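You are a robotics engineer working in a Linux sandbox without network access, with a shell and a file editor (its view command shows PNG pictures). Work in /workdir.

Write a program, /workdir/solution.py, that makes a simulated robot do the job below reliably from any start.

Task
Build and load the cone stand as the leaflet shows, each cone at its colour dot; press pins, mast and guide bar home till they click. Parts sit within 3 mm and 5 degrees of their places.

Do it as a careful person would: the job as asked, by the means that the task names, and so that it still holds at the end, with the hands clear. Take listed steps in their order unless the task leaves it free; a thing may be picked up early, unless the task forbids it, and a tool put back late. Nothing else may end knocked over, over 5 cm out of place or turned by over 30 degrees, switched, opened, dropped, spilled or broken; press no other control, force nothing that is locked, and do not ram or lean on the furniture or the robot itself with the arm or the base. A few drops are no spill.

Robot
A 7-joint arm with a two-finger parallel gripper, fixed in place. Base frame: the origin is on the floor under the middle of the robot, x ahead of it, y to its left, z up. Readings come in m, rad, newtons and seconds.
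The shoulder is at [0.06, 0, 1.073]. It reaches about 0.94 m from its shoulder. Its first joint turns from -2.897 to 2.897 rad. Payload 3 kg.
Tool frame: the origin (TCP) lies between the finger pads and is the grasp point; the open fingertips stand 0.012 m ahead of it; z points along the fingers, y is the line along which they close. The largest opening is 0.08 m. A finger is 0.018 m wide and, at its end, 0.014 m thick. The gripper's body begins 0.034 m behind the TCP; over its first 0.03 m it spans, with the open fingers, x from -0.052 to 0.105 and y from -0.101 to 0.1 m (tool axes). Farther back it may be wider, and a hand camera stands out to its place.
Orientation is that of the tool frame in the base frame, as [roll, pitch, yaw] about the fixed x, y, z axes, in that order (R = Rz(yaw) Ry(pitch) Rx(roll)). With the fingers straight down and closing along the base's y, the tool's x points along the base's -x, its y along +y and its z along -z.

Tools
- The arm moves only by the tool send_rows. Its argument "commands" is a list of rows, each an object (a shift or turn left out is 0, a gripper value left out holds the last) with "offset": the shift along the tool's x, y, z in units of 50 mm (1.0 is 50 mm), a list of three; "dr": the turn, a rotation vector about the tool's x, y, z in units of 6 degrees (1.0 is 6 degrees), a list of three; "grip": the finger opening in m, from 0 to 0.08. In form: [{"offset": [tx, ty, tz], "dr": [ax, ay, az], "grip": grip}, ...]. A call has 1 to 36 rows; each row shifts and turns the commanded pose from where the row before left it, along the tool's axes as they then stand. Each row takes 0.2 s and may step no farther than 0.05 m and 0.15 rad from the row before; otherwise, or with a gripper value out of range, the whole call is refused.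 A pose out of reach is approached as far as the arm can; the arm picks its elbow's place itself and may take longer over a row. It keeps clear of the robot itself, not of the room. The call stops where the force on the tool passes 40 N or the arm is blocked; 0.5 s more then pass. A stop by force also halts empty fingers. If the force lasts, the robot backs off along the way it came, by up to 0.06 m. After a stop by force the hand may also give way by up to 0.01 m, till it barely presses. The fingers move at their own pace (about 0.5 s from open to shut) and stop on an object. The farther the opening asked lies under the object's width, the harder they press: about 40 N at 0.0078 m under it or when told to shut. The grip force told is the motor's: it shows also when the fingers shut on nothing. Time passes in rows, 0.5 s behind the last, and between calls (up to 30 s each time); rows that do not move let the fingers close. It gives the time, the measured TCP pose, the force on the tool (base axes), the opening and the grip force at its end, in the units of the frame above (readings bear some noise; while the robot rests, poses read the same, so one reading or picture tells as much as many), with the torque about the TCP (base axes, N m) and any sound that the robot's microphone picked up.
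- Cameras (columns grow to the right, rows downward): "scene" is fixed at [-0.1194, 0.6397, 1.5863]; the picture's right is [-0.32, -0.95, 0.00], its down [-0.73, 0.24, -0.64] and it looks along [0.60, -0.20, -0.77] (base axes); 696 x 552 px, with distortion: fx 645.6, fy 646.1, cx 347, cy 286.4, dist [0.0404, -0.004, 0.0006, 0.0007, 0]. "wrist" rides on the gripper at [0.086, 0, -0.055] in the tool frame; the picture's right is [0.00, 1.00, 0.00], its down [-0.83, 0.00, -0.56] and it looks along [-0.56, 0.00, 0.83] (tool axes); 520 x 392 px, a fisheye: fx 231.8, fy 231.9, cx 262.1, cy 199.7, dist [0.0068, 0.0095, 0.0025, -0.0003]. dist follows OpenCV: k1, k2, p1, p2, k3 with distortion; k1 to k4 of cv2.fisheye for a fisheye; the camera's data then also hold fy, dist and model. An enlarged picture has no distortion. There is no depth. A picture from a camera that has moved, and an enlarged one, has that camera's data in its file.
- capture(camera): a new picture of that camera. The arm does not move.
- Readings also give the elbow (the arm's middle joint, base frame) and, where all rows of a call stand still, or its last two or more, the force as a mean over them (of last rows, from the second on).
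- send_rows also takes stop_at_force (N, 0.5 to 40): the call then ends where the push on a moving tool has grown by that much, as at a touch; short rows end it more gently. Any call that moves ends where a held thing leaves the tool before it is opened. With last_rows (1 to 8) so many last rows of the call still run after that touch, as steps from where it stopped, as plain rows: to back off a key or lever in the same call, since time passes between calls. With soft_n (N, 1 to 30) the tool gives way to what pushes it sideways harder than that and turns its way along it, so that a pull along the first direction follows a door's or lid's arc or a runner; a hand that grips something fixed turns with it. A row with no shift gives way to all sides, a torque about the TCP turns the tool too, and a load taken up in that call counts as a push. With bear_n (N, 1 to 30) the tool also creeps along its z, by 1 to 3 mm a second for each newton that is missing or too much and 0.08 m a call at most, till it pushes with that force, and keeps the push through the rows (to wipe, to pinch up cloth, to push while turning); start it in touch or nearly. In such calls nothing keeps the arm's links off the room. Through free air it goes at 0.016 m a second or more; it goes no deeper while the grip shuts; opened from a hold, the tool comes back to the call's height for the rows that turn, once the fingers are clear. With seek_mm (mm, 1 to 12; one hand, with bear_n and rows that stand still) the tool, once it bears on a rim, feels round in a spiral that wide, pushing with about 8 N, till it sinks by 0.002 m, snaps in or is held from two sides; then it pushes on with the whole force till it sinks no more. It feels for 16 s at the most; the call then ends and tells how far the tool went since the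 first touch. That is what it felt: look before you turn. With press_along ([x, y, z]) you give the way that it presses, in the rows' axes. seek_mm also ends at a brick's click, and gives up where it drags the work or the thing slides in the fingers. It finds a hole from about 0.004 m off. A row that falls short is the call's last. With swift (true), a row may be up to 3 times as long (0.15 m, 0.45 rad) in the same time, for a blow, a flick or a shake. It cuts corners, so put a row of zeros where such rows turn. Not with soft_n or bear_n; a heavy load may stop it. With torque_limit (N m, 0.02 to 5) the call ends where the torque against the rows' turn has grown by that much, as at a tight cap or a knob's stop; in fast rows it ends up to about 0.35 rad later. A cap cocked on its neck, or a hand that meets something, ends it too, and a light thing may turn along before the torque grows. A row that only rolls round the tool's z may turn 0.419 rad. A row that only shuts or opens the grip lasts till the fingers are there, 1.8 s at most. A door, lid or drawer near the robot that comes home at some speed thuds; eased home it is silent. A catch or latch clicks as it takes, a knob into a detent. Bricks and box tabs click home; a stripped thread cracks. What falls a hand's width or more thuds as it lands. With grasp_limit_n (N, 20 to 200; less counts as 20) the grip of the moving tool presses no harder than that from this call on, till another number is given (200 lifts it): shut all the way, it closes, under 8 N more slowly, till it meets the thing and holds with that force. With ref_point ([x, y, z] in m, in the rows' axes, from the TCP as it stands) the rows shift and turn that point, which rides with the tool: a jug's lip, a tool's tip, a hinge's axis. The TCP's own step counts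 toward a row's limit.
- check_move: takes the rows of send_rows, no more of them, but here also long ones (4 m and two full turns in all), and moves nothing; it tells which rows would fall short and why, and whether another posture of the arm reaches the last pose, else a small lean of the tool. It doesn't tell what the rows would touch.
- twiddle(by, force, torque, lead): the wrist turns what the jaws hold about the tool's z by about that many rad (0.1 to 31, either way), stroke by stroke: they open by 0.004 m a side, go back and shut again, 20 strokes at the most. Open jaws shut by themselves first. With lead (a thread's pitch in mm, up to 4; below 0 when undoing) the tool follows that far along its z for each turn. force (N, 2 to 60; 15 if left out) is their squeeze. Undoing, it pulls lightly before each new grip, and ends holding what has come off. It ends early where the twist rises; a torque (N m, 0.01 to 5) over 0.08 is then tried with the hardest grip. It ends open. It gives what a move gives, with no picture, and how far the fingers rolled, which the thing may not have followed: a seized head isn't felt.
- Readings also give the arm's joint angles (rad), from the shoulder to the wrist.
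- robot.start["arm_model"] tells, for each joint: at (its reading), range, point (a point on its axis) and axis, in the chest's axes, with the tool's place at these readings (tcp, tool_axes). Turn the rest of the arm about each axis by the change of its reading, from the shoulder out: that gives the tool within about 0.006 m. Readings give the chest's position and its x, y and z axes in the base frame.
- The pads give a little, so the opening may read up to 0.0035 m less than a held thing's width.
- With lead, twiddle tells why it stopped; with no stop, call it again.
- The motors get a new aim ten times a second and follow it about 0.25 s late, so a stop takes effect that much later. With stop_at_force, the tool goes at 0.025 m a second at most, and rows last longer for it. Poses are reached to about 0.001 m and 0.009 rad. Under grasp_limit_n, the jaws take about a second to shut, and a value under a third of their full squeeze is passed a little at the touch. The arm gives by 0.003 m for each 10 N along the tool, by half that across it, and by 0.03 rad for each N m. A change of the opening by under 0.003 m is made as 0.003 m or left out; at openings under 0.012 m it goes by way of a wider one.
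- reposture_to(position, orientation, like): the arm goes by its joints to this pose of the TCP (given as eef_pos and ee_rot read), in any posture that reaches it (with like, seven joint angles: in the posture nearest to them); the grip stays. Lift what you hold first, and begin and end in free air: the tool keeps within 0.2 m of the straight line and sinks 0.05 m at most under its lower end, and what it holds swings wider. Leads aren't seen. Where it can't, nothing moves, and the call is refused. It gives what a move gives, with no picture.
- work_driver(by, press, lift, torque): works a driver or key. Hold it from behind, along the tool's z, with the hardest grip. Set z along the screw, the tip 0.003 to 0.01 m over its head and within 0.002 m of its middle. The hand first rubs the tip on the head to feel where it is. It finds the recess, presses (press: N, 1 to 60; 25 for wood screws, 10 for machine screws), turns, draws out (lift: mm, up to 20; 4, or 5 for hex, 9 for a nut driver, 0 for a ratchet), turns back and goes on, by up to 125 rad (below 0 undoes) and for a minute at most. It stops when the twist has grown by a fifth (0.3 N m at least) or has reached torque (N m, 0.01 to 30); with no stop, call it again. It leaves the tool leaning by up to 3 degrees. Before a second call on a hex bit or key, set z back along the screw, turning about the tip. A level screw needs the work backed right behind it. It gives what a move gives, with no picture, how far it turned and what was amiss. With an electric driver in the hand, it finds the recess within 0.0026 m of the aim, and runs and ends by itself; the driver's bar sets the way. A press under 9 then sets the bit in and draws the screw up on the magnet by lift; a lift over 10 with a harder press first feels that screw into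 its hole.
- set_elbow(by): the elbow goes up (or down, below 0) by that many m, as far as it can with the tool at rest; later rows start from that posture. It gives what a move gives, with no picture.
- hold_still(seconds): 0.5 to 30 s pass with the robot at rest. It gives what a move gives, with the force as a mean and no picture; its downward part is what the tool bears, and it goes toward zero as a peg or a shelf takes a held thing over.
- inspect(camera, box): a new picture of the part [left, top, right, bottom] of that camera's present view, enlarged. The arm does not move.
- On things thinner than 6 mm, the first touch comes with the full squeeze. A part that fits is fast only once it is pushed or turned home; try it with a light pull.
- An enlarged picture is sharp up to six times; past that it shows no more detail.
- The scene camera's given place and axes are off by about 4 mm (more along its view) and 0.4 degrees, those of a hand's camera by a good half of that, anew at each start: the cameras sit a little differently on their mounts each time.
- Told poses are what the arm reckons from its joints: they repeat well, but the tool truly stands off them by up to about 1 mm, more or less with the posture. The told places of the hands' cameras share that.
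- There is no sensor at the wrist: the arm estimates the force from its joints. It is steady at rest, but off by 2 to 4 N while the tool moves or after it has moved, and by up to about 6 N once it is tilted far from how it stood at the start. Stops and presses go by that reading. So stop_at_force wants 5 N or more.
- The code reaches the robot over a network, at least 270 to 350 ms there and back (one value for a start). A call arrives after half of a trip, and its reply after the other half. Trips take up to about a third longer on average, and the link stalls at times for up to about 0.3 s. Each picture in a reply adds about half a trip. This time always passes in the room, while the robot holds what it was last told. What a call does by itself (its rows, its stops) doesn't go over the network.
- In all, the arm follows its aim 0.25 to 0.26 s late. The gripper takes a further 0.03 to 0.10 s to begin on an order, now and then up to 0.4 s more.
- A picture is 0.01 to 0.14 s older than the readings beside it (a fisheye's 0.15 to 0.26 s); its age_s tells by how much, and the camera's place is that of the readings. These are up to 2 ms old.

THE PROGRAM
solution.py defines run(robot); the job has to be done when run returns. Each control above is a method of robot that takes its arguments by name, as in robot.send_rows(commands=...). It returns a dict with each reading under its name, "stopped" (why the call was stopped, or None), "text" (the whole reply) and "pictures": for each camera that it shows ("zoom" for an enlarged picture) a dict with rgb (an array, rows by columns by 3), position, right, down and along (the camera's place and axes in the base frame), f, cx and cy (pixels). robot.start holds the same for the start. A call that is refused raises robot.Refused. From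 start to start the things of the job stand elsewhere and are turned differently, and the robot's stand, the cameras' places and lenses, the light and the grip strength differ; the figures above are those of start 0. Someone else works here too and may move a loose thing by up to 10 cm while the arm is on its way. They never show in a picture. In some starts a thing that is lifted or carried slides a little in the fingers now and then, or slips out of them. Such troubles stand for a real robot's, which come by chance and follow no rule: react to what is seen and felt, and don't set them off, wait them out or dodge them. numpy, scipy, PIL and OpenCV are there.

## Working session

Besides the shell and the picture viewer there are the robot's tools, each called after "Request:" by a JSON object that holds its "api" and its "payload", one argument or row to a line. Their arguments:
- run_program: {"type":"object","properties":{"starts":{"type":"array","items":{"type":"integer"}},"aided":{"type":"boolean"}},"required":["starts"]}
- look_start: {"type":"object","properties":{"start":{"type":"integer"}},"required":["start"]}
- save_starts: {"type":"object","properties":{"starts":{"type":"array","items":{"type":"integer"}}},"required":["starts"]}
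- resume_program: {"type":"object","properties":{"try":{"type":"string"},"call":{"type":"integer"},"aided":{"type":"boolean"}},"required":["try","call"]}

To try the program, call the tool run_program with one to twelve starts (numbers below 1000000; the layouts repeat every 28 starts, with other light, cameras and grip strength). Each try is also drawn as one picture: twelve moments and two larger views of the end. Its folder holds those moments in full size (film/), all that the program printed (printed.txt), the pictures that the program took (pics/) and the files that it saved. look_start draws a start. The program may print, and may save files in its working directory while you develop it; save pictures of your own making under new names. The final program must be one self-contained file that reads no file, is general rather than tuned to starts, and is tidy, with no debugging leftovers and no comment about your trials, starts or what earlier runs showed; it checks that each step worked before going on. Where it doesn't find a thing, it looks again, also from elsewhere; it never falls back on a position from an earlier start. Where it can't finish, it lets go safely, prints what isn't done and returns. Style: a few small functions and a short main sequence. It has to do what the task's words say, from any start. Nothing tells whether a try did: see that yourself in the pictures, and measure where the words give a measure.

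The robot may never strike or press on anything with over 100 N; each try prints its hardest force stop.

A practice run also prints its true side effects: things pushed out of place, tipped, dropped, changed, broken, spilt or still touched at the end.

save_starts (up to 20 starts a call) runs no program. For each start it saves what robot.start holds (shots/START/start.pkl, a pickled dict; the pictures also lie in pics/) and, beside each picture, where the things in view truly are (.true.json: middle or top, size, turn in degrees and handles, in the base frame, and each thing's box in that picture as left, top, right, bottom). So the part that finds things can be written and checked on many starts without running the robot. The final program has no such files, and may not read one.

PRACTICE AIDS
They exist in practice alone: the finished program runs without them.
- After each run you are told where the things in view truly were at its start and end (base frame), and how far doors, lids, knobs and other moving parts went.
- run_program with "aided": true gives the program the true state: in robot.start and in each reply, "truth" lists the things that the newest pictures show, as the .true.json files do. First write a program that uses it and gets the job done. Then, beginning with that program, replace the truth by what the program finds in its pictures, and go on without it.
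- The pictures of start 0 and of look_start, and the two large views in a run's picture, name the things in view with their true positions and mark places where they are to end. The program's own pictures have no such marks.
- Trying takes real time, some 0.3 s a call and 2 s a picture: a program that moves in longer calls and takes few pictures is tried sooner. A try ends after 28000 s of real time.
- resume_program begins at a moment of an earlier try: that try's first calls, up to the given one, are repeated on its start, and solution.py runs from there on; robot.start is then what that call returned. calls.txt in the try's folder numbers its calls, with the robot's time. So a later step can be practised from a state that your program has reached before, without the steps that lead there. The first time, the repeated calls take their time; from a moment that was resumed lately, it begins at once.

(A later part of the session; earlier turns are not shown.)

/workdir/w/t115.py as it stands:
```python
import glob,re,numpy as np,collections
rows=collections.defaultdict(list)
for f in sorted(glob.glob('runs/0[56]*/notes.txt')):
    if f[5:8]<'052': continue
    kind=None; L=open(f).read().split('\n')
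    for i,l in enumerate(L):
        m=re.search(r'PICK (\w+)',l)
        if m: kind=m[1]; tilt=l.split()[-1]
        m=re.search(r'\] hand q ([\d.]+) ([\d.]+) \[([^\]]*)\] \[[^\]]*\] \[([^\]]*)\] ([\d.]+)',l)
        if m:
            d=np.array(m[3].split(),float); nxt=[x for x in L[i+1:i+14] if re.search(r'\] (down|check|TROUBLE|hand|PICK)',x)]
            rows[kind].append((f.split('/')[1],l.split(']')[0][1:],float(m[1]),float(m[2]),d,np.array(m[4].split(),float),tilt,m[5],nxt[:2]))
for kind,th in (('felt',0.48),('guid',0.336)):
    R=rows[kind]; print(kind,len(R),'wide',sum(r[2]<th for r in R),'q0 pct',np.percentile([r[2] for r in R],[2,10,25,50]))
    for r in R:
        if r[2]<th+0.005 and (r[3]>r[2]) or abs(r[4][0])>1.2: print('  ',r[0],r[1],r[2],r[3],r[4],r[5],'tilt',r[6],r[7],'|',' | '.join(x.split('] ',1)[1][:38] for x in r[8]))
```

```bash
cd /workdir && cat src/50_arm* src/70_survey*
```

```text
# ---------------------------------------------------------------- the arm

LENS = Pose((0.086, 0, -0.055), np.c_[Y, turn(Y * -34.2 * DEG) @ -X, turn(Y * -34.2 * DEG) @ Z])
PALM = block((-21, 21), (-102, 102), (-100, -34), 6)
HAND = np.r_[PALM, block((-32, 32), (-102, 102), (-100, -60), 8), block((-52, -31), (-18, 18), (-85, -47), 6),
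             block((75, 107), (-14, 14), (-80, -47), 6), block((30, 80), (-6, 6), (-100, -66), 6),
             block((-46, 46), (-65, 90), (-160, -100), 10), block((-48, 48), (-48, 48), (-270, -160), 12)]
FINGER = np.r_[block((-9.5, 9.5), (0, 14), (-8, 12), 4), block((-10.5, 10.5), (0, 26), (-36, -8), 4)]
BALL = unit(block((-1, 1), (-1, 1), (-1, 1), 0.3))


def fingers(opening):
    return [(FINGER + Y * opening / 2) * (1, side, 1) for side in (1, -1)]


def facing(yaw, tilt=0.0):
    """Tool axes with the fingers down, the camera looking toward `yaw` and the tips swung that way by `tilt`."""
    return turn(Z * yaw) @ turn(Y * (np.pi - tilt))


def yaw_of(R):
    return np.arctan2(-R[0, 1], R[1, 1])


def wrapped(a):
    return (a + np.pi) % (2 * np.pi) - np.pi


class Joints:
    """The arm's joints: they tell in advance which poses it reaches, and where its wrist then is."""

    def __init__(self, start):
        model = start["arm_model"]
        chest = Pose(start["chest position"], np.transpose(start["chest axes"]))
        self.at, (self.low, self.high) = np.array(model["at"]), np.transpose(model["range"]) + [[0.1], [-0.1]]
        self.low[3] = 0.75  # the elbow keeps a little bend
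        self.points, self.axes = chest(model["point"]), np.array(model["axis"]) @ chest.R.T
        self.tool = chest @ Pose(model["tcp"], np.transpose(model["tool_axes"]))

    def bearing(self, pose):
        return np.arctan2(*(pose.p - self.points[0])[1::-1])

    def twist(self, pose):
        """Roughly the last joint's angle at a pose."""
        middle = (self.low[6] + self.high[6]) / 2
        return middle + wrapped(self.bearing(pose) - yaw_of(pose.R) - middle)

    def forward(self, q):
        R, p, points, axes = np.tile(np.eye(3), (len(q), 1, 1)), np.zeros((len(q), 3)), [], []
        for j in range(7):
            axes.append(R @ self.axes[j])
            points.append(R @ self.points[j] + p)
            step = Rotation.from_rotvec(axes[j] * (q[:, j:j + 1] - self.at[j])).as_matrix()
            R, p = step @ R, np.einsum("nij,nj->ni", step, p - points[j]) + points[j]
        return R @ self.tool.p + p, R @ self.tool.R, np.stack(points, 1), np.stack(axes, 1)

    def solve(self, poses, q=None):
        """For each pose: whether it is reached, the joint angles, and points on the wrist."""
        goal_p, goal_R = np.array([pose.p for pose in poses]), np.array([pose.R for pose in poses])
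        if q is None:
            q = np.array([(self.bearing(pose), 0.3, 0, 1.8, 0, 1.0, self.twist(pose)) for pose in poses])
        for _ in range(20):
            p, R, points, axes = self.forward(q)
            miss = np.c_[goal_p - p, 0.3 * Rotation.from_matrix(goal_R @ R.swapaxes(1, 2)).as_rotvec()]
            J = np.concatenate([np.cross(axes, p[:, None] - points), 0.3 * axes], 2)
            step = (J @ np.linalg.solve(J.swapaxes(1, 2) @ J + 2e-4 * np.eye(6), miss[..., None]))[..., 0]
            q = np.clip(q + step / np.maximum(np.abs(step).max(1, keepdims=True) / 0.4, 1), self.low, self.high)
        wrist = [points[:, 5, None] + axes[:, 5, None] * side + 0.055 * BALL for side in (-0.06, 0, 0.06)]
        return np.linalg.norm(miss, axis=1) < 1.5 * MM, q, np.concatenate(wrist, 1)

    def allow(self, path):
        """Whether each pose of a path is reached, if need be from the posture at the pose before."""
        reached, q, _ = self.solve(path)
        return reached.all() or (reached | self.solve(path, np.r_[q[:1], q[:-1]])[0]).all()

    def effort(self, q):
        """What speaks against postures: joints near their ends, a swung elbow, a straight or twisted wrist."""
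        cramp = np.maximum(0.35 - np.minimum(q - self.low, self.high - q), 0).sum(1)
        wound = (q[:, 6] < self.low[6] + 0.25) | (q[:, 6] > self.high[6] - 0.25)
        return 2 * cramp + 2 * wound + q[:, 2] ** 2 + 2 * np.maximum(0.2 - q[:, 5], 0) + 0.05 * q[:, 6] ** 2

    def line(self, a, b, step=0.04):
        """Poses that ease from a to b in a straight line, turning the way that the last joint allows."""
        spin = wrapped(self.bearing(b) - self.bearing(a)) - self.twist(b) + self.twist(a)
        lean = Rotation.from_matrix(a.R.T @ turn(-Z * spin) @ b.R).as_rotvec()
        rows = max(np.linalg.norm(b.p - a.p), 0.3 * (abs(spin) + np.linalg.norm(lean))) / step
        pace = np.ones(max(int(np.ceil(rows)), 1) + (rows > 1.5))
        if len(pace) > 2:
            pace[[0, -1]] = 0.5
        return [Pose(a.p + (b.p - a.p) * t, turn(Z * spin * t) @ a.R @ turn(lean * t))
                for t in np.cumsum(pace) / pace.sum()]


def as_rows(path):
    steps = [a.inv @ b for a, b in zip(path, path[1:])]
    return [{"offset": (s.p / 0.05).tolist(), "dr": (Rotation.from_matrix(s.R).as_rotvec() / (6 * DEG)).tolist()}
            for s in steps]


class Arm:
    """Moves the tool and takes pictures.  `pose` is where the tool was last sent, as the wrist camera tells it."""

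    def __init__(self, robot):
        self.robot, self.reading, self.joints = robot, robot.start, Joints(robot.start)
        self.fisheye, self.mount = View(robot.start["pictures"]["wrist"]), np.zeros(6)
        self.offset, self.clicked = Pose((0, 0, 0)), False
        self.centre = np.zeros(3)  # where pictures show the middle between the fingers, in the tool's frame
        self.pose = self.measured

    @property
    def reckoned(self):
        return Pose(self.reading["eef_pos"], Rotation.from_euler("xyz", self.reading["ee_rot"]).as_matrix())

    @property
    def measured(self):
        return self.offset @ self.reckoned

    @property
    def opening(self):
        return self.reading["gripper_width"]

    def follow(self, path, grip=None, **options):
        """Run through the poses; False if something stopped the tool on the way."""
        for first in range(0, len(path), 36):
            part = path[first:first + 36]
            rows = as_rows([self.pose, *part])
            if grip is not None:
                rows[0]["grip"] = float(grip)
            self.reading = self.robot.send_rows(commands=rows, **options)
            self.clicked |= "snap" in str(self.reading.get("heard"))
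            if self.reading["stopped"] or any("out of reach" in key for key in self.reading):
                self.pose = self.measured
                return False
            self.pose = part[-1]
        return True

    def go(self, *stops, step=0.04, **options):
        """Move in straight lines from stop to stop, and come to rest at each."""
        legs = zip((self.pose, *stops), stops)
        return self.follow([pose for a, b in legs for pose in [*self.joints.line(a, b, step), b]], **options)

    def settle(self, pose, tip=(0, 0, 0)):
        """Go to a pose so that a point in the tool's frame comes over its place as exactly as can be."""
        self.go(pose)
        for tolerance in (0.35, 0.45, 0.55, 0.65, 0.75):
            miss = (pose(tip) - self.measured(tip)) * (1, 1, 0)
            if np.linalg.norm(miss) < tolerance * MM:
                break
            self.pose = pose.shifted(-miss)
            self.go(pose)
        note("    settle", tolerance, miss * 1e3)

    def feel(self, way, reach):
        """Bear lightly on a rim and feel round for the hole."""
        self.follow([self.pose] * 2, bear_n=9, seek_mm=reach, press_along=(way @ self.pose.R).tolist())
        self.pose = self.measured

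    @property
    def askew(self):
        """Whether the elbow has wandered to one side."""
        return abs(self.reading["joint angles"][2]) > 0.7

    def straighten(self):
        now, like = self.reading, self.joints.solve([self.pose])[1][0].tolist()
        with suppress(self.robot.Refused):
            self.reading = self.robot.reposture_to(position=now["eef_pos"], orientation=now["ee_rot"], like=like)
            self.pose = self.measured

    def grip(self, opening):
        if not self.follow([self.pose] * 4, grip=opening, grasp_limit_n=200):
            self.follow([self.pose] * 3, grip=opening)

    def holds(self, kind):
        """Whether the fingers press on something that wide.  On felt the force flickers, so it is read again."""
        for _ in range(2):
            if self.reading["gripper_force"] < 0.7:
                self.reading = self.robot.hold_still(seconds=0.5)
        return self.opening > kind.width / 2 and self.reading["gripper_force"] >= 0.7

    def looks(self, part):
        """An enlarged picture of a part, and of a long part a second one of what lies near its foot."""
        skin = part.skin
        reach = np.linalg.norm(skin - part.pose.p, axis=1)
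        return [self.look(points) for points in [skin, skin[reach < 0.055]][:1 + (reach.max() > 0.125)]]

    def look(self, points=None):
        """A wrist picture, enlarged round the points if some are given and in view."""
        low = high = [0, 0]
        if points is not None:
            self.fisheye.pose = (self.pose @ LENS).nudged(self.mount)
            pixels, size = self.fisheye.pixels(points), self.fisheye.hidden.shape[::-1]
            low, high = np.clip([pixels.min(0) - 12, pixels.max(0) + 12], 0, size).astype(int).tolist()
        if min(np.subtract(high, low)) < 10:
            view = View(self.robot.capture(camera="wrist")["pictures"]["wrist"], self.mount)
        else:
            view = View(self.robot.inspect(camera="wrist", box=low + high)["pictures"]["zoom"], self.mount)
        self.pose = view.told @ LENS.inv
        self.offset = self.pose @ self.reckoned.inv
        for body in [PALM, *fingers(self.opening)]:
            view.hide(self.pose(body))
        return view


# ---------------------------------------------------------------- finding things on the table

def tints(view, base):
    """A picture's colours in the terms of COLOURS."""
    logs = np.log(view.blurred(0.7) + 8)
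    board = view.pixels(base(grid(np.arange(-0.38, 0.38, 0.01), np.arange(-0.14, 0.16, 0.01), [BOARD])))
    logs -= np.median(sample(logs, board[None])[0, view.shows(board)], axis=0)
    return logs @ np.array([[1, -1, 0], [0, -1, 1], [1 / 3, 1 / 3, 1 / 3]], "f4").T


def novelty(now, before):
    """How surely each pixel has changed between the tints of two pictures from one place."""
    around = np.ones((3, 3))
    change = np.maximum(np.maximum(now - cv2.dilate(before, around), cv2.erode(before, around) - now), 0)
    return cv2.GaussianBlur(np.minimum(np.linalg.norm(change * np.float32([12, 12, 6]), axis=-1), 1), (0, 0), 0.8)


def streaks(tint):
    """How clearly and which way a picture is streaked at each pixel: a vector at twice the angle of the slope."""
    y, x = np.gradient(tint[..., 2])
    across, diagonal, total = (cv2.GaussianBlur(one, (0, 0), 1.5) for one in (x * x - y * y, 2 * x * y, x * x + y * y))
    return np.dstack([across, diagonal]) / (total[..., None] + 0.05 ** 2)


class Volume:
    """The space over the table, and how each cell of it looks in pictures from several sides."""
    CELL, CORNER, SIZE = 5 * MM, np.array([-0.56, -0.24, TABLE]), (240, 130, 28)

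    def __init__(self, base, views, before=()):
        self.base, self.views, self.tints = base, views, [tints(view, base) for view in views]
        self.changes = [novelty(now, then) for now, then in zip(self.tints, before)]
        self.cells = self.CORNER + self.CELL * np.moveaxis(np.indices(self.SIZE), 0, -1)
        points = base(self.cells.reshape(self.SIZE[0], -1, 3))
        self.pixels = [view.pixels(points).astype("f4") for view in views]
        self.weights = np.float32([view.shows(pixels) * 0.3 / np.linalg.norm(points - view.pose.p, axis=-1)
                                   for view, pixels in zip(views, self.pixels)]).reshape(-1, *self.SIZE)

    def votes(self, images):
        return np.reshape([sample(*pair) for pair in zip(images, self.pixels)], self.weights.shape) * (self.weights > 0)

    def poll(self, images, doubt=0.3):
        return (self.votes(images) * self.weights).sum(0) / (doubt + self.weights.sum(0))

    def likeness(self, colour):
        middle, tolerance = np.float32(COLOURS[colour])
        return [np.exp(-0.7 * np.square(np.square((tint - middle) / tolerance)).sum(-1)) for tint in self.tints]

    def search(self, like, inside, outside, rests, least):
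        """Poses, best first, that put the points `inside` on high values of `like` and those `outside` on low ones."""
        like = np.pad(np.moveaxis(like, 2, 0), ((0, 0), (60, 60), (60, 60)), "edge")

        def mean_at(points):
            index = np.round((points - Z * TABLE) / self.CELL).astype(int) + (60, 60, 0)
            return sum(like[np.clip(k, 0, len(like) - 1), i:i + self.SIZE[0], j:j + self.SIZE[1]]
                       for i, j, k in index) / len(index)

        worth = np.array([mean_at(rest(inside)) - mean_at(rest(outside)) for rest in rests])
        best = worth.max(0)
        peaks = np.argwhere((best == ndimage.maximum_filter(best, 9)) & (best > least))
        return [self.base @ rests[worth[:, i, j].argmax()].shifted(self.cells[i, j, 0] * (1, 1, 0))
                for i, j in sorted(peaks, key=lambda peak: -best[tuple(peak)])]

    def guesses(self, kind, count, levels=(BOARD, TABLE)):
        """Where parts of a kind seem to stand or lie, going by their colour."""
        like, yaws = self.poll(self.likeness(kind.colour)), [turn(Z * a * DEG) for a in range(0, 360, 10)]
        if kind is BAR:
            along, top = np.arange(-0.125, 0.126, 0.01), [0.025]
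            inside = grid(along, [0], top)
            outside = np.r_[grid(along, (-0.015, 0.015), top), grid([-0.14, 0.14] * 8, [0], top)]
            ways = [[Pose(Z * z, turn(Z * a * DEG)) for z in levels for a in range(0, 180, 4)]]
            like, count = like * (np.abs(self.cells[..., :2]) > (0.17, 0.055)).any(-1), 1
        else:
            some = np.random.default_rng(0).choice(len(kind.shape.at), 80)
            at, outward = kind.shape.at[some], unit(kind.shape.face_a + kind.shape.face_b)[some]
            inside, outside = at - 3 * MM * outward, at + 10 * MM * outward
            lying = [Pose(Z * (z + kind.width / 2), R @ turn(X * np.pi / 2)) @ Pose(-Z * kind.length / 2)
                     for z in levels for R in yaws]
            ways = [[Pose(Z * z) for z in levels], lying][:1 if kind is PAD else 2]
        return [Part(kind, pose) for rests in ways for pose in self.search(like, inside, outside, rests, 0.12)[:count]]

    def newness(self, part):
        """How much the pictures have changed where they show a part."""
        return np.mean([sample(change, view.pixels(part.skin[None, ::5])) for change, view in zip(self.changes, self.views)])

    def best_line(self, images, length, relief):
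        """The middle and way of the line that runs along most streaks, of those that lie or lean on the relief."""
        def worth(lines):
            total, witnesses = 0, 3
            for view, image in zip(self.views, images):
                pixels = view.pixels(lines)
                x, y = np.moveaxis(unit(np.diff(pixels, axis=1)), -1, 0)
                seen = sample(image, (pixels[:, 1:] + pixels[:, :-1]) / 2)
                total += seen[..., 0] * (y * y - x * x) - seen[..., 1] * 2 * x * y
                witnesses += view.shows(pixels[:, 1:])
            sunk = TABLE - self.base.inv(lines)[..., 2].min(1)
            afloat = -np.minimum(relief.lift(lines[:, :7], 8 * MM), relief.lift(lines[:, 6:], 8 * MM)) - 25 * MM
            return np.sqrt(np.maximum(total, 0) / witnesses).mean(1) - 4 * np.maximum([sunk, afloat], 0).sum(0)

        random = np.random.default_rng(0)
        odds = self.poll([np.linalg.norm(image, axis=-1) for image in images], 1).astype(float).ravel() ** 4 + 1e-12
        middles = self.base(random.choice(self.cells.reshape(-1, 3), 10000, p=odds / odds.sum()))
        ways = unit(random.normal(size=middles.shape) * (1, 1, 0.5))
        for scale in np.geomspace(10, 1, 30) * MM:
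            across, along, sway = random.normal(size=(3, 2, *ways.shape)) * scale
            middles = np.concatenate([middles, *(middles + across / 2 + ways * along[..., :1] * 2)])
            ways = np.concatenate([ways, *unit(ways + sway * 2 / length)])
            order = np.argsort(-worth(middles[:, None] + ways[:, None] * np.linspace(-0.5, 0.5, 13)[:, None] * length))
            best = order[np.sort(np.unique(np.round(middles[order] / 0.012), axis=0, return_index=True)[1])[:500]]
            middles, ways = middles[best], ways[best]
        return middles[0], ways[0]

    def rods(self, kind, relief):
        """Where thin parts of a kind seem to lie, best first, going by the streaks that are new and not yet accounted for."""
        images = [streaks(tint) * (change * (view.hidden == 0))[..., None]
                  for tint, change, view in zip(self.tints, self.changes, self.views)]
        for _ in range(8):
            middle, way = self.best_line(images, np.ptp(kind.shape.skin @ kind.long_way), relief)
            rod = Part(kind, Pose(middle, heading(way)) @ Pose(Z * kind.length / 2, heading(kind.long_way)).inv)
            for view, image in zip(self.views, images):
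                cv2.polylines(image, [view.pixels(rod.core).astype("i4")], False, 0, 10)
            yield rod

    def cones_by_dots(self):
        """The kinds of cone in the order of the coloured dots."""
        white = np.array(COLOURS["white"][0])
        seen = np.median([sample(tint, view.pixels(self.base(DOTS))[None])[0] for view, tint in zip(self.views, self.tints)], 0)
        return max(itertools.permutations(CONES), key=lambda order: (
            unit((seen - white)[:, :2]) * unit(([COLOURS[kind.colour][0] for kind in order] - white)[:, :2])).sum())

    def furniture(self):
        """Points on top of the leaflet and the basket, which are found by how they cover the table."""
        x, y = np.moveaxis(self.cells[..., 0, :2], -1, 0)
        covered = (1 - self.votes(self.likeness("table")).max(0)[..., 0]) * ((np.abs(x) > 0.395) | (y > 0.175)) * (y > 0)
        basket = covered * (self.poll(self.likeness("green"))[..., :16].max(2) > 0.4) > 0.5
        basket = ndimage.binary_opening(ndimage.binary_closing(basket, iterations=3), np.ones((12, 12)))
        tops = self.cells[basket, 0][:, None] + block((-4, 4), (-4, 4), (99, 100), 2)
        rests = [Pose(Z * TABLE, turn(Z * a * DEG)) for a in range(-30, 31, 2)]
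        along = np.arange(-0.2, 0.21, 0.01)
        leaflet = self.search((covered * ~basket * (np.abs(x) < 0.4))[..., None], grid(along, (0.008, 0.03), [0]),
                              np.r_[grid(along, [-0.008], [0]), grid((-0.22, 0.22), (0.01, 0.02, 0.03, 0.04), [0])],
                              rests, 0.25)
        sheet = block((-215, 215), (0, 305), (0, 1), 1.5) @ turn(X * 60 * DEG).T
        return np.concatenate([self.base(tops.reshape(-1, 3)), *(pose(sheet) for pose in leaflet[:1])])


def jolted(part, random):
    """Another pose in which a part would look much the same."""
    kind, size = part.kind, np.linalg.norm(part.skin - part.middle, axis=1).max()
    sway, slide = {HOLDER: (0.8, 6), BAR: (0.01, 18)}.get(kind, (9 * MM / size, 6))
    if not kind.round:
        eyelets = random.choice([-1, 0, 0, 0, 0, 1]) * (kind is BAR)
        part = part.moved(part.along * eyelets * (HOLES[1] - HOLES[0])[0], part.along * random.uniform(0, 2 * np.pi))
    elif random.random() < 0.5:
        part = part.flipped
    return part.moved((random.normal(size=3) * 3 + part.along * random.normal() * slide) * MM, random.normal(size=3) * sway)


def on_faces(mast):
    """The fallen mast on its narrow and on its broad face."""
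    level = Pose(mast.pose.p, heading(mast.pose.axis))
    return [Part(MAST, level.nudged(np.r_[0, 0, 0, Z * roll * DEG])) for roll in (0, 90)]


def recognise(guess, views, sure):
    """The part that fits best near a guess, and how well.  The tries end once the fit is `sure`."""
    random, bar = np.random.default_rng(0), guess.kind is BAR
    best = refit(guess, views, (4, 4), (1 if bar else 5, 6), 0.4 * MM)
    for number in range(150 if bar and best[1] > 0.15 else 30):
        if best[1] >= sure:
            break
        other = jolted((guess, best[0], best[0])[number % 3], random)
        best = likelier([best, refit(other, views, (4, 4), (2, 2) if bar else (10, 10), 0.4 * MM)], views)
    if guess.kind is MAST and not best[0].upright:
        best = likelier([refit(part, views, (2, 2), (1, 1), 0.4 * MM, 4) for part in on_faces(best[0])], views)
    return best


def convincing(part, quality):
    return quality > (0.1 if part.kind is BAR else 0.13)


def find(homes, guesses, views, ground):
    """The parts that fit the wide pictures well near their homes or the guesses, best first."""
    found = [refit(home, views, (1.5, 0.3), (0.5, 1), 0.4 * MM) for home in homes]
    for guess in guesses:
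        if not any(quality > 0.2 + 0.1 * (part.kind is HOLDER) and same_place(part, guess) for part, quality in found):
            found.append(recognise(guess, views, 0))
            if guess.kind is HOLDER and found[-1][1] > 0.1:
                found.append(recognise(found[-1][0], views, 0.33))
    return apart(levelled(part, ground.base) for part, quality in sorted(found, key=lambda one: -one[1])
                 if convincing(part, quality) and ground.lift(part.skin, 2 * MM) > -6 * MM)


def levelled(part, base):
    """A part that all but stands or lies on the base, the board, the table or a peg is taken to do so."""
    part = max(part.ends, key=lambda end: end.pose.axis[2])
    kind, axis = part.kind, part.pose.axis
    R = heading(axis) if kind.round else part.pose.R
    if kind is MAST and part.lying:
        R = max((one.pose.R for one in on_faces(part)), key=lambda other: abs(other[:, 0] @ R[:, 0]))
    rest = axis * (1, 1, 0) if kind.sunk else Z
    if angle(axis, rest) < 4 * DEG:
        R = swing(axis, rest) @ R
    part = Part(kind, Pose(part.middle, R) @ Pose(-Z * kind.length / 2))
    gaps = np.array([0, BOARD, TABLE, *PEGS[:kind is PAD, 2]]) - base.inv(part.skin)[:, 2].min()
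    gap = min(gaps, key=abs)
    return Part(kind, part.pose.shifted(Z * gap)) if abs(gap) < 4 * MM and (part.lying or not kind.sunk) else part


def same_place(a, b, within=0.03):
    return a.kind is b.kind and np.linalg.norm(a.middle - b.middle) < within


def coincide(a, b, sure):
    """Whether two finds may be one thing.  Pads can lie on each other; a stretch of a long thin part can pass for a pin."""
    if a.kind.thin and b.kind.thin:
        return same_place(a, b) or np.median(cKDTree(b.core).query(a.core)[0]) < 8 * MM
    return same_place(a, b, 0.012 if sure and a.kind is PAD else 0.03)


def apart(parts):
    """The parts, without those that are in the place of an earlier one."""
    kept = []
    for part in parts:
        if not any(same_place(part, other) for other in kept):
            kept.append(part)
    return kept
```

```bash
cd /workdir && python3 w/t115.py | cut -c1-230 | head -60
```

```text
felt 226 wide 23 q0 pct [0.43  0.475 0.52  0.57 ]
   052_start197 139 0.47 0.54 [-1.7  0.   0.5] [ 0.2 -1.1 -0. ] tilt 10 0.0507 | down 31.9 of 32.2 [-0.4 -0.1] [-0.4, 0 | check q 0.70 [-0.5  0.6 -0.5] [ 0.1 -0
   055_start204 119 0.43 0.61 [-0.1 -0.   0. ] [-0.1  0.2 -0. ] tilt 0 0.0515 | down 31.2 of 31.7 [0.  0.9] [0.6, -0.8 | check q 0.73 [0.3 0.  0.1] [ 0.1 -0.1 
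   055_start206 138 0.48 0.51 [-0.2 -0.   0.5] [-0.2 -0.   0. ] tilt 10 0.0526 | down 32.6 of 32.4 [-0.3 -0.8] [-0.2, 1 | check q 0.70 [-0.3 -0.6 -0.6] [ 0.1 -0
   055_start206 154 0.4 0.4 [ 1.8 -0.  -1. ] [-0.1  0.4  0. ] tilt 10 0.0529 | down 31.9 of 31.5 [-0.3  0.6] [0.9, 1. | check q 0.66 [-0.5 -0.7 -0.1] [ 0.1 -0
   055_start208 119 0.43 0.63 [-0.7 -0.   0.5] [-0.1 -0.4  0. ] tilt 0 0.0525 | down 31.9 of 31.7 [0.1 0.7] [-0.4, 0.6 | check q 0.72 [0.4 0.1 0.1] [-0.1  0.  
   055_start209 137 0.44 0.46 [1.1 0.1 0.1] [-0.   0.4  0. ] tilt 0 0.0522 | down 32.0 of 32.1 [0.4 0.4] [-1.9, 0.0 | check q 0.70 [-0.   0.9 -0.4] [-0.1 -0
   055_start224 137 0.46 0.58 [-1.1 -0.1  0.9] [ 0.2 -0.4  0. ] tilt 0 0.0513 | down 32.2 of 32.2 [-0.6 -0.6] [1.3, -0 | check q 0.70 [ 0.3 -1.6 -0.2] [-0.1 -0
   055_start224 181 0.43 0.46 [-1.  -0.1  0.4] [ 0.4 -0.7 -0.1] tilt 10 0.051 | down 31.1 of 31.4 [-0.1  0.2] [0.1, -0 | check q 0.71 [-0.  -0.6 -0. ] [-0.  -0
   055_start226 101 0.53 0.53 [ 1.6  0.2 -0.9] [ 0.8  1.  -0. ] tilt 0 0.0523 | down 53.7 of 31.0 [0.3 1.1] [1.3, -0.7 | check q 0.72 [-0.1  0.4 -0.3] [-0.1  0
   055_start229 170 0.46 0.65 [-1.9  0.1  0.8] [ 0.1 -0.7 -0. ] tilt 0 0.0519 | down 30.2 of 30.6 [0.6 0.7] [2.0, -0.5 | check q 0.69 [ 0.3  0.1 -0.1] [ 0.1 -0
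   056_start232 165 0.47 0.56 [-2.   0.1  1.2] [ 0.4 -1.  -0. ] tilt 0 0.0509 | down 30.7 of 30.9 [-0.7 -0.1] [-0.7, 0 | check q 0.69 [-0.7  0.3 -0.8] [ 0.2 -0
   056_start234 133 0.45 0.54 [-0.8 -0.1  1.2] [ 0.1 -0.3 -0. ] tilt 10 0.0518 | down 32.4 of 32.0 [0.5 0.1] [0.8, 1.6, | check q 0.70 [-0.6 -0.1 -0.1] [ 0.  -0
   056_start235 112 0.57 0.57 [ 1.5 -0.1 -1.6] [-0.4  0.6  0. ] tilt 0 0.0522 | down 32.2 of 32.2 [ 0.1 -0.1] [-1.7, 2 | check q 0.71 [-0.4 -0.4 -0. ] [-0.1 -0
   056_start237 144 0.6 0.6 [ 1.8 -0.1  3.2] [-0.5  0.8  0.1] tilt 10 0.0521 | down 32.5 of 32.1 [0.3 0.4] [-0.6, 1.4 | check q 0.73 [ 1.1  0.2 -0.3] [ 0.   0
   057_start254 124 0.45 0.55 [-2.4  0.   0.1] [ 0.4 -0.4 -0. ] tilt 0 0.051 | down 31.4 of 31.6 [0.3 0.4] [0.9, -1.8 | check q 0.72 [ 0.4 -0.1 -0.4] [ 0.1 -0
   057_start254 155 0.47 0.56 [-1.1 -0.1  1.4] [-0.2 -0.7  0. ] tilt 0 0.0512 | down 32.0 of 31.8 [0.8 0.1] [-1.0, -1. | check q 0.71 [-0.3 -1.  -0.1] [-0.  -0
   057_start257 154 0.48 0.48 [-1.3  0.1  1.7] [ 0.5 -0.9 -0. ] tilt 0 0.0525 | down 32.1 of 31.9 [0.  0.5] [0.9, 0.6, | check q 0.70 [ 0.2 -0.4 -0.4] [-0.1  0
   057_start262 134 0.57 0.57 [1.5 0.  8.6] [ 0.2 -0.2 -0. ] tilt 10 0.0518 | down 31.2 of 31.6 [-0.   0.8] [0.9, -0 | check q 0.73 [-0.1  0.7 -0.6] [-0.   0
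   057_start265 285 0.46 0.47 [0.1 0.  0.2] [ 0.1 -0.2 -0. ] tilt 10 0.0525 | down 32.0 of 31.9 [-1.2 -0.5] [-0.8, 0 | check q 0.72 [-0.8  0.   0.1] [-0.1 -0
   059_start280 114 0.42 0.6 [-2.3  0.   1.9] [-0.  -0.4 -0. ] tilt 0 0.0511 | down 31.9 of 31.8 [-0.5 -0. ] [-0.4, - | check q 0.72 [ 0.3 -0.6  0.3] [ 0.1 -0
   059_start282 175 0.44 0.59 [ 1.9 -0.1 -1.2] [-0.2  1.   0. ] tilt 0 0.0521 | down 30.7 of 31.0 [-0.6 -0.1] [-0.1, - | check q 0.73 [-0.7  0.7  0. ] [-0.1  0
   059_start283 514 0.53 0.53 [ 2.9 -0.1 -2.6] [-0.2  6.  -0.1] tilt 40 0.0521 | down 30.3 of 30.4 [-1.1  0.2] [-1.7, 1 | check q 0.05 [ 0.2  1.8 -0.1] [-2.3 -1
   059_start286 127 0.35 0.58 [ 1.4  0.  -0.5] [-0.1  0.4 -0. ] tilt 0 0.0525 | down 31.7 of 31.1 [0.1 1.3] [1.6, -0.1 | check q 0.72 [-0.1  0.4 -0.9] [-0.1 -0
   063_start46 124 0.42 0.57 [ 1.3  0.  -1.2] [-0.1  0.6  0. ] tilt 0 0.0527 | down 31.2 of 31.6 [-0.5  0.8] [-0.7, - | check q 0.72 [-0.9  1.1  0.2] [-0.1  0
   063_start46 156 0.45 0.47 [ 1.   0.1 -0.7] [ 0.   0.4 -0. ] tilt 10 0.0524 | down 31.2 of 31.8 [0.4 0.4] [0.7, -0.3 | check q 0.71 [0.7 0.3 0.5] [-0.1  0.  
   063_start47 164 0.56 0.56 [ 1.6 -0.  -1.1] [-0.2  1.1  0. ] tilt 0 0.0503 | down 31.5 of 31.3 [-0.6  0.2] [-0.1, - | check q 0.72 [-0.8  0.9 -0. ] [-0.1  0
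   063_start50 101 0.46 0.6 [-0.3 -0.   0.3] [ 0.2 -0.  -0. ] tilt 0 0.0521 | down 32.5 of 31.9 [-0.1 -0. ] [-0.9, - | check q 0.72 [-0.4 -0.1  0.1] [-0.1  0
   063_start52 104 0.6 0.6 [ 1.9  0.  -1.2] [0.2 0.9 0. ] tilt 0 0.0528 | down 31.6 of 31.6 [-0.3  0.3] [-1.8, 0 | check q 0.73 [-0.2 -0.1 -0.2] [-0.2 -0
   063_start77 137 0.48 0.56 [-1.7 -0.1  1.1] [ 0.4 -0.6 -0.1] tilt 10 0.0509 | down 31.0 of 31.4 [-0.3  1. ] [-1.1, 2 | check q 0.71 [ 0.2 -0.7  0.5] [ 0.   0
   064_start108 175 0.63 0.63 [ 1.6 -0.1 -0.4] [-0.   0.8  0. ] tilt 0 0.0525 | down 38.7 of 32.3 [-0.4  0.5] [-0.3, - | check q 0.72 [-0.3 -0.1 -0.3] [-0.  -0
   064_start45 320 0.47 0.56 [ 2.  -0.1 -1.9] [-0.2  0.9  0. ] tilt 0 0.0522 | down 31.9 of 30.9 [-0.6  0.1] [1.2, -0 | check q 0.72 [-0.4 -0.2  0.1] [-0.  -0
   064_start51 200 0.46 0.58 [ 2.   0.  -1.3] [ 0.6  0.7 -0. ] tilt 0 0.0522 | down 32.6 of 32.3 [-0.6  0.2] [1.9, -2 | check q 0.73 [-0.4  0.1  0.2] [-0.1  0
   064_start51 215 0.45 0.49 [ 2.1 -0.1 -1.3] [-0.1  0.8 -0. ] tilt 0 0.0532 | down 34.0 of 32.1 [0.4 1.6] [0.8, -1.3 | check q 0.05 [-5.7 -1.3 -1. ] [-1.   1
guid 98 wide 5 q0 pct [0.254 0.4   0.44  0.48 ]
   052_start199 344 0.48 0.48 [ 1.6 -0.  -0.2] [ 0.3  0.2 -0. ] tilt 0 0.0153 | check q 0.45 [ 1.8  0.4 -0.6] [-0.2 -0 | PICK purp(-375,-73,33|0^10) cost 0.00 
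   055_start205 341 0.52 0.52 [ 1.6 -0.   0.1] [ 0.7 -0.1  0.1] tilt 0 0.0154 | down 0.8 of 0.0 [1.9 0.6] [-1.2, -0.6, | check q 0.49 [-0.3  0.  -1.1] [ 0.3  0
   055_start224 270 0.45 0.45 [1.5 0.  0.1] [0.6 0.2 0.1] tilt 6 0.0153 | check q 0.31 [ 0.5 -0.1  0.1] [ 0.3 -0 | PICK teal(-241,-106,33|0^-44) cost 0.0
   055_start230 354 0.5 0.5 [1.3 0.1 0.7] [ 0.4 -0.4  0.2] tilt 0 0.0155 | down 0.7 of 0.0 [1.2 0.2] [-0.8, -1.8, | check q 0.39 [ 0.5  0.3 -0.2] [-0.4 -0
   056_start234 404 0.1 0.11 [-2.8 -0.2  2.4] [0.3 0.1 0.3] tilt 34 0.0191 | TROUBLE it is not to be seen in the fi | TROUBLE it is not in sight and within 
   056_start252 329 0.46 0.46 [ 1.3 -0.   0. ] [ 0.8 -0.3 -0. ] tilt 0 0.0154 | down -0.2 of 0.0 [ 0.4 -0.1] [-0.9, -3 | check q 0.40 [ 0.2 -0.7 -0.8] [-0.4 -0
   057_start265 701 0.27 0.29 [-1.2  0.   0.1] [0.1 0.1 0.3] tilt 56 0.0196 | down 2.6 of 0.0 [ 0.2 -1.6] [9.9, 4.7, | check q 0.39 [0.1 2.  1.4] [-0.1 -2.8 
   058_start234 653 0.16 0.17 [-1.5  0.   0.4] [ 0.3 -0.  -0.4] tilt 52 0.0192 | down 1.6 of 0.0 [-0.6  1.1] [2.0, 2.9, | check q 0.25 [-0.4  1.   1.2] [ 0.1 -1
   059_start280 470 0.45 0.45 [1.5 0.1 1.1] [-0.1 -0.2  0.1] tilt 0 0.0152 | down 0.6 of 0.0 [2.6 0.7] [-0.7, -0.3, | check q 0.37 [ 1.2  0.2 -0.5] [-0.2  0
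   059_start281 459 0.45 0.45 [ 1.5 -0.1 -0.6] [-0.2 -0.1 -0.1] tilt 0 0.0154 | down 0.9 of 0.0 [ 2.  -0.4] [-1.1, -0. | check q 0.38 [-0.1 -0.3 -0.7] [-0.3  0
   059_start282 328 0.5 0.5 [ 1.4 -0.2  0.8] [-0.3 -0.1  0. ] tilt 5 0.0152 | check q 0.42 [ 1.2  0.4 -0.8] [-0.1 -0 | PICK yell(-259,82,33|0^-33) cost 0.00 
   059_start284 285 0.42 0.42 [ 2.  -0.3 -0.3] [-0.2 -0.2  0.2] tilt 13 0.0154 | check q 0.37 [ 1.8  0.2 -0.6] [-0.2 -0 | PICK purp(-331,17,33|0^-41) cost 0.00 
   059_start285 567 0.32 0.48 [ 0.1 -0.1  0.9] [ 0.9  0.1 -0.1] tilt 0 0.0151 | down 1.0 of 0.0 [ 0.4 -0.3] [0.6, -0.8 | check q 0.39 [ 0.4  0.1 -0.1] [-0.1 -0
   063_start42 318 0.48 0.48 [ 1.3  0.  -0.1] [-0.1 -0.2 -0.1] tilt 5 0.0155 | check q 0.43 [ 0.1 -0.9 -0.1] [ 0.1 -0 | PICK yell(-214,119,33|0^84) cost 0.00 
   063_start50 327 0.45 0.45 [ 1.6  0.  -0.4] [0.1 0.1 0.2] tilt 0 0.0152 | down 1.1 of 0.0 [ 2.2 -0.1] [-1.5, -0. | check q 0.40 [-0.3 -0.4 -0.6] [-0.2  0
   063_start55 281 0.51 0.51 [ 1.4 -0.3  0.9] [-1.  -0.2  0.1] tilt 14 0.0152 | check q 0.41 [ 2.1  0.6 -0. ] [ 0.1 -0 | PICK teal(-230,-8,33|0^144) cost 0.00 
   064_start108 550 0.52 0.52 [ 1.6 -0.  -0.1] [ 0.2 -0.2 -0. ] tilt 0 0.0153 | down 0.4 of 0.0 [ 2.  -0.2] [-0.9, -2. | check q 0.47 [ 0.5 -0.1 -0.7] [-0.  -0
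```

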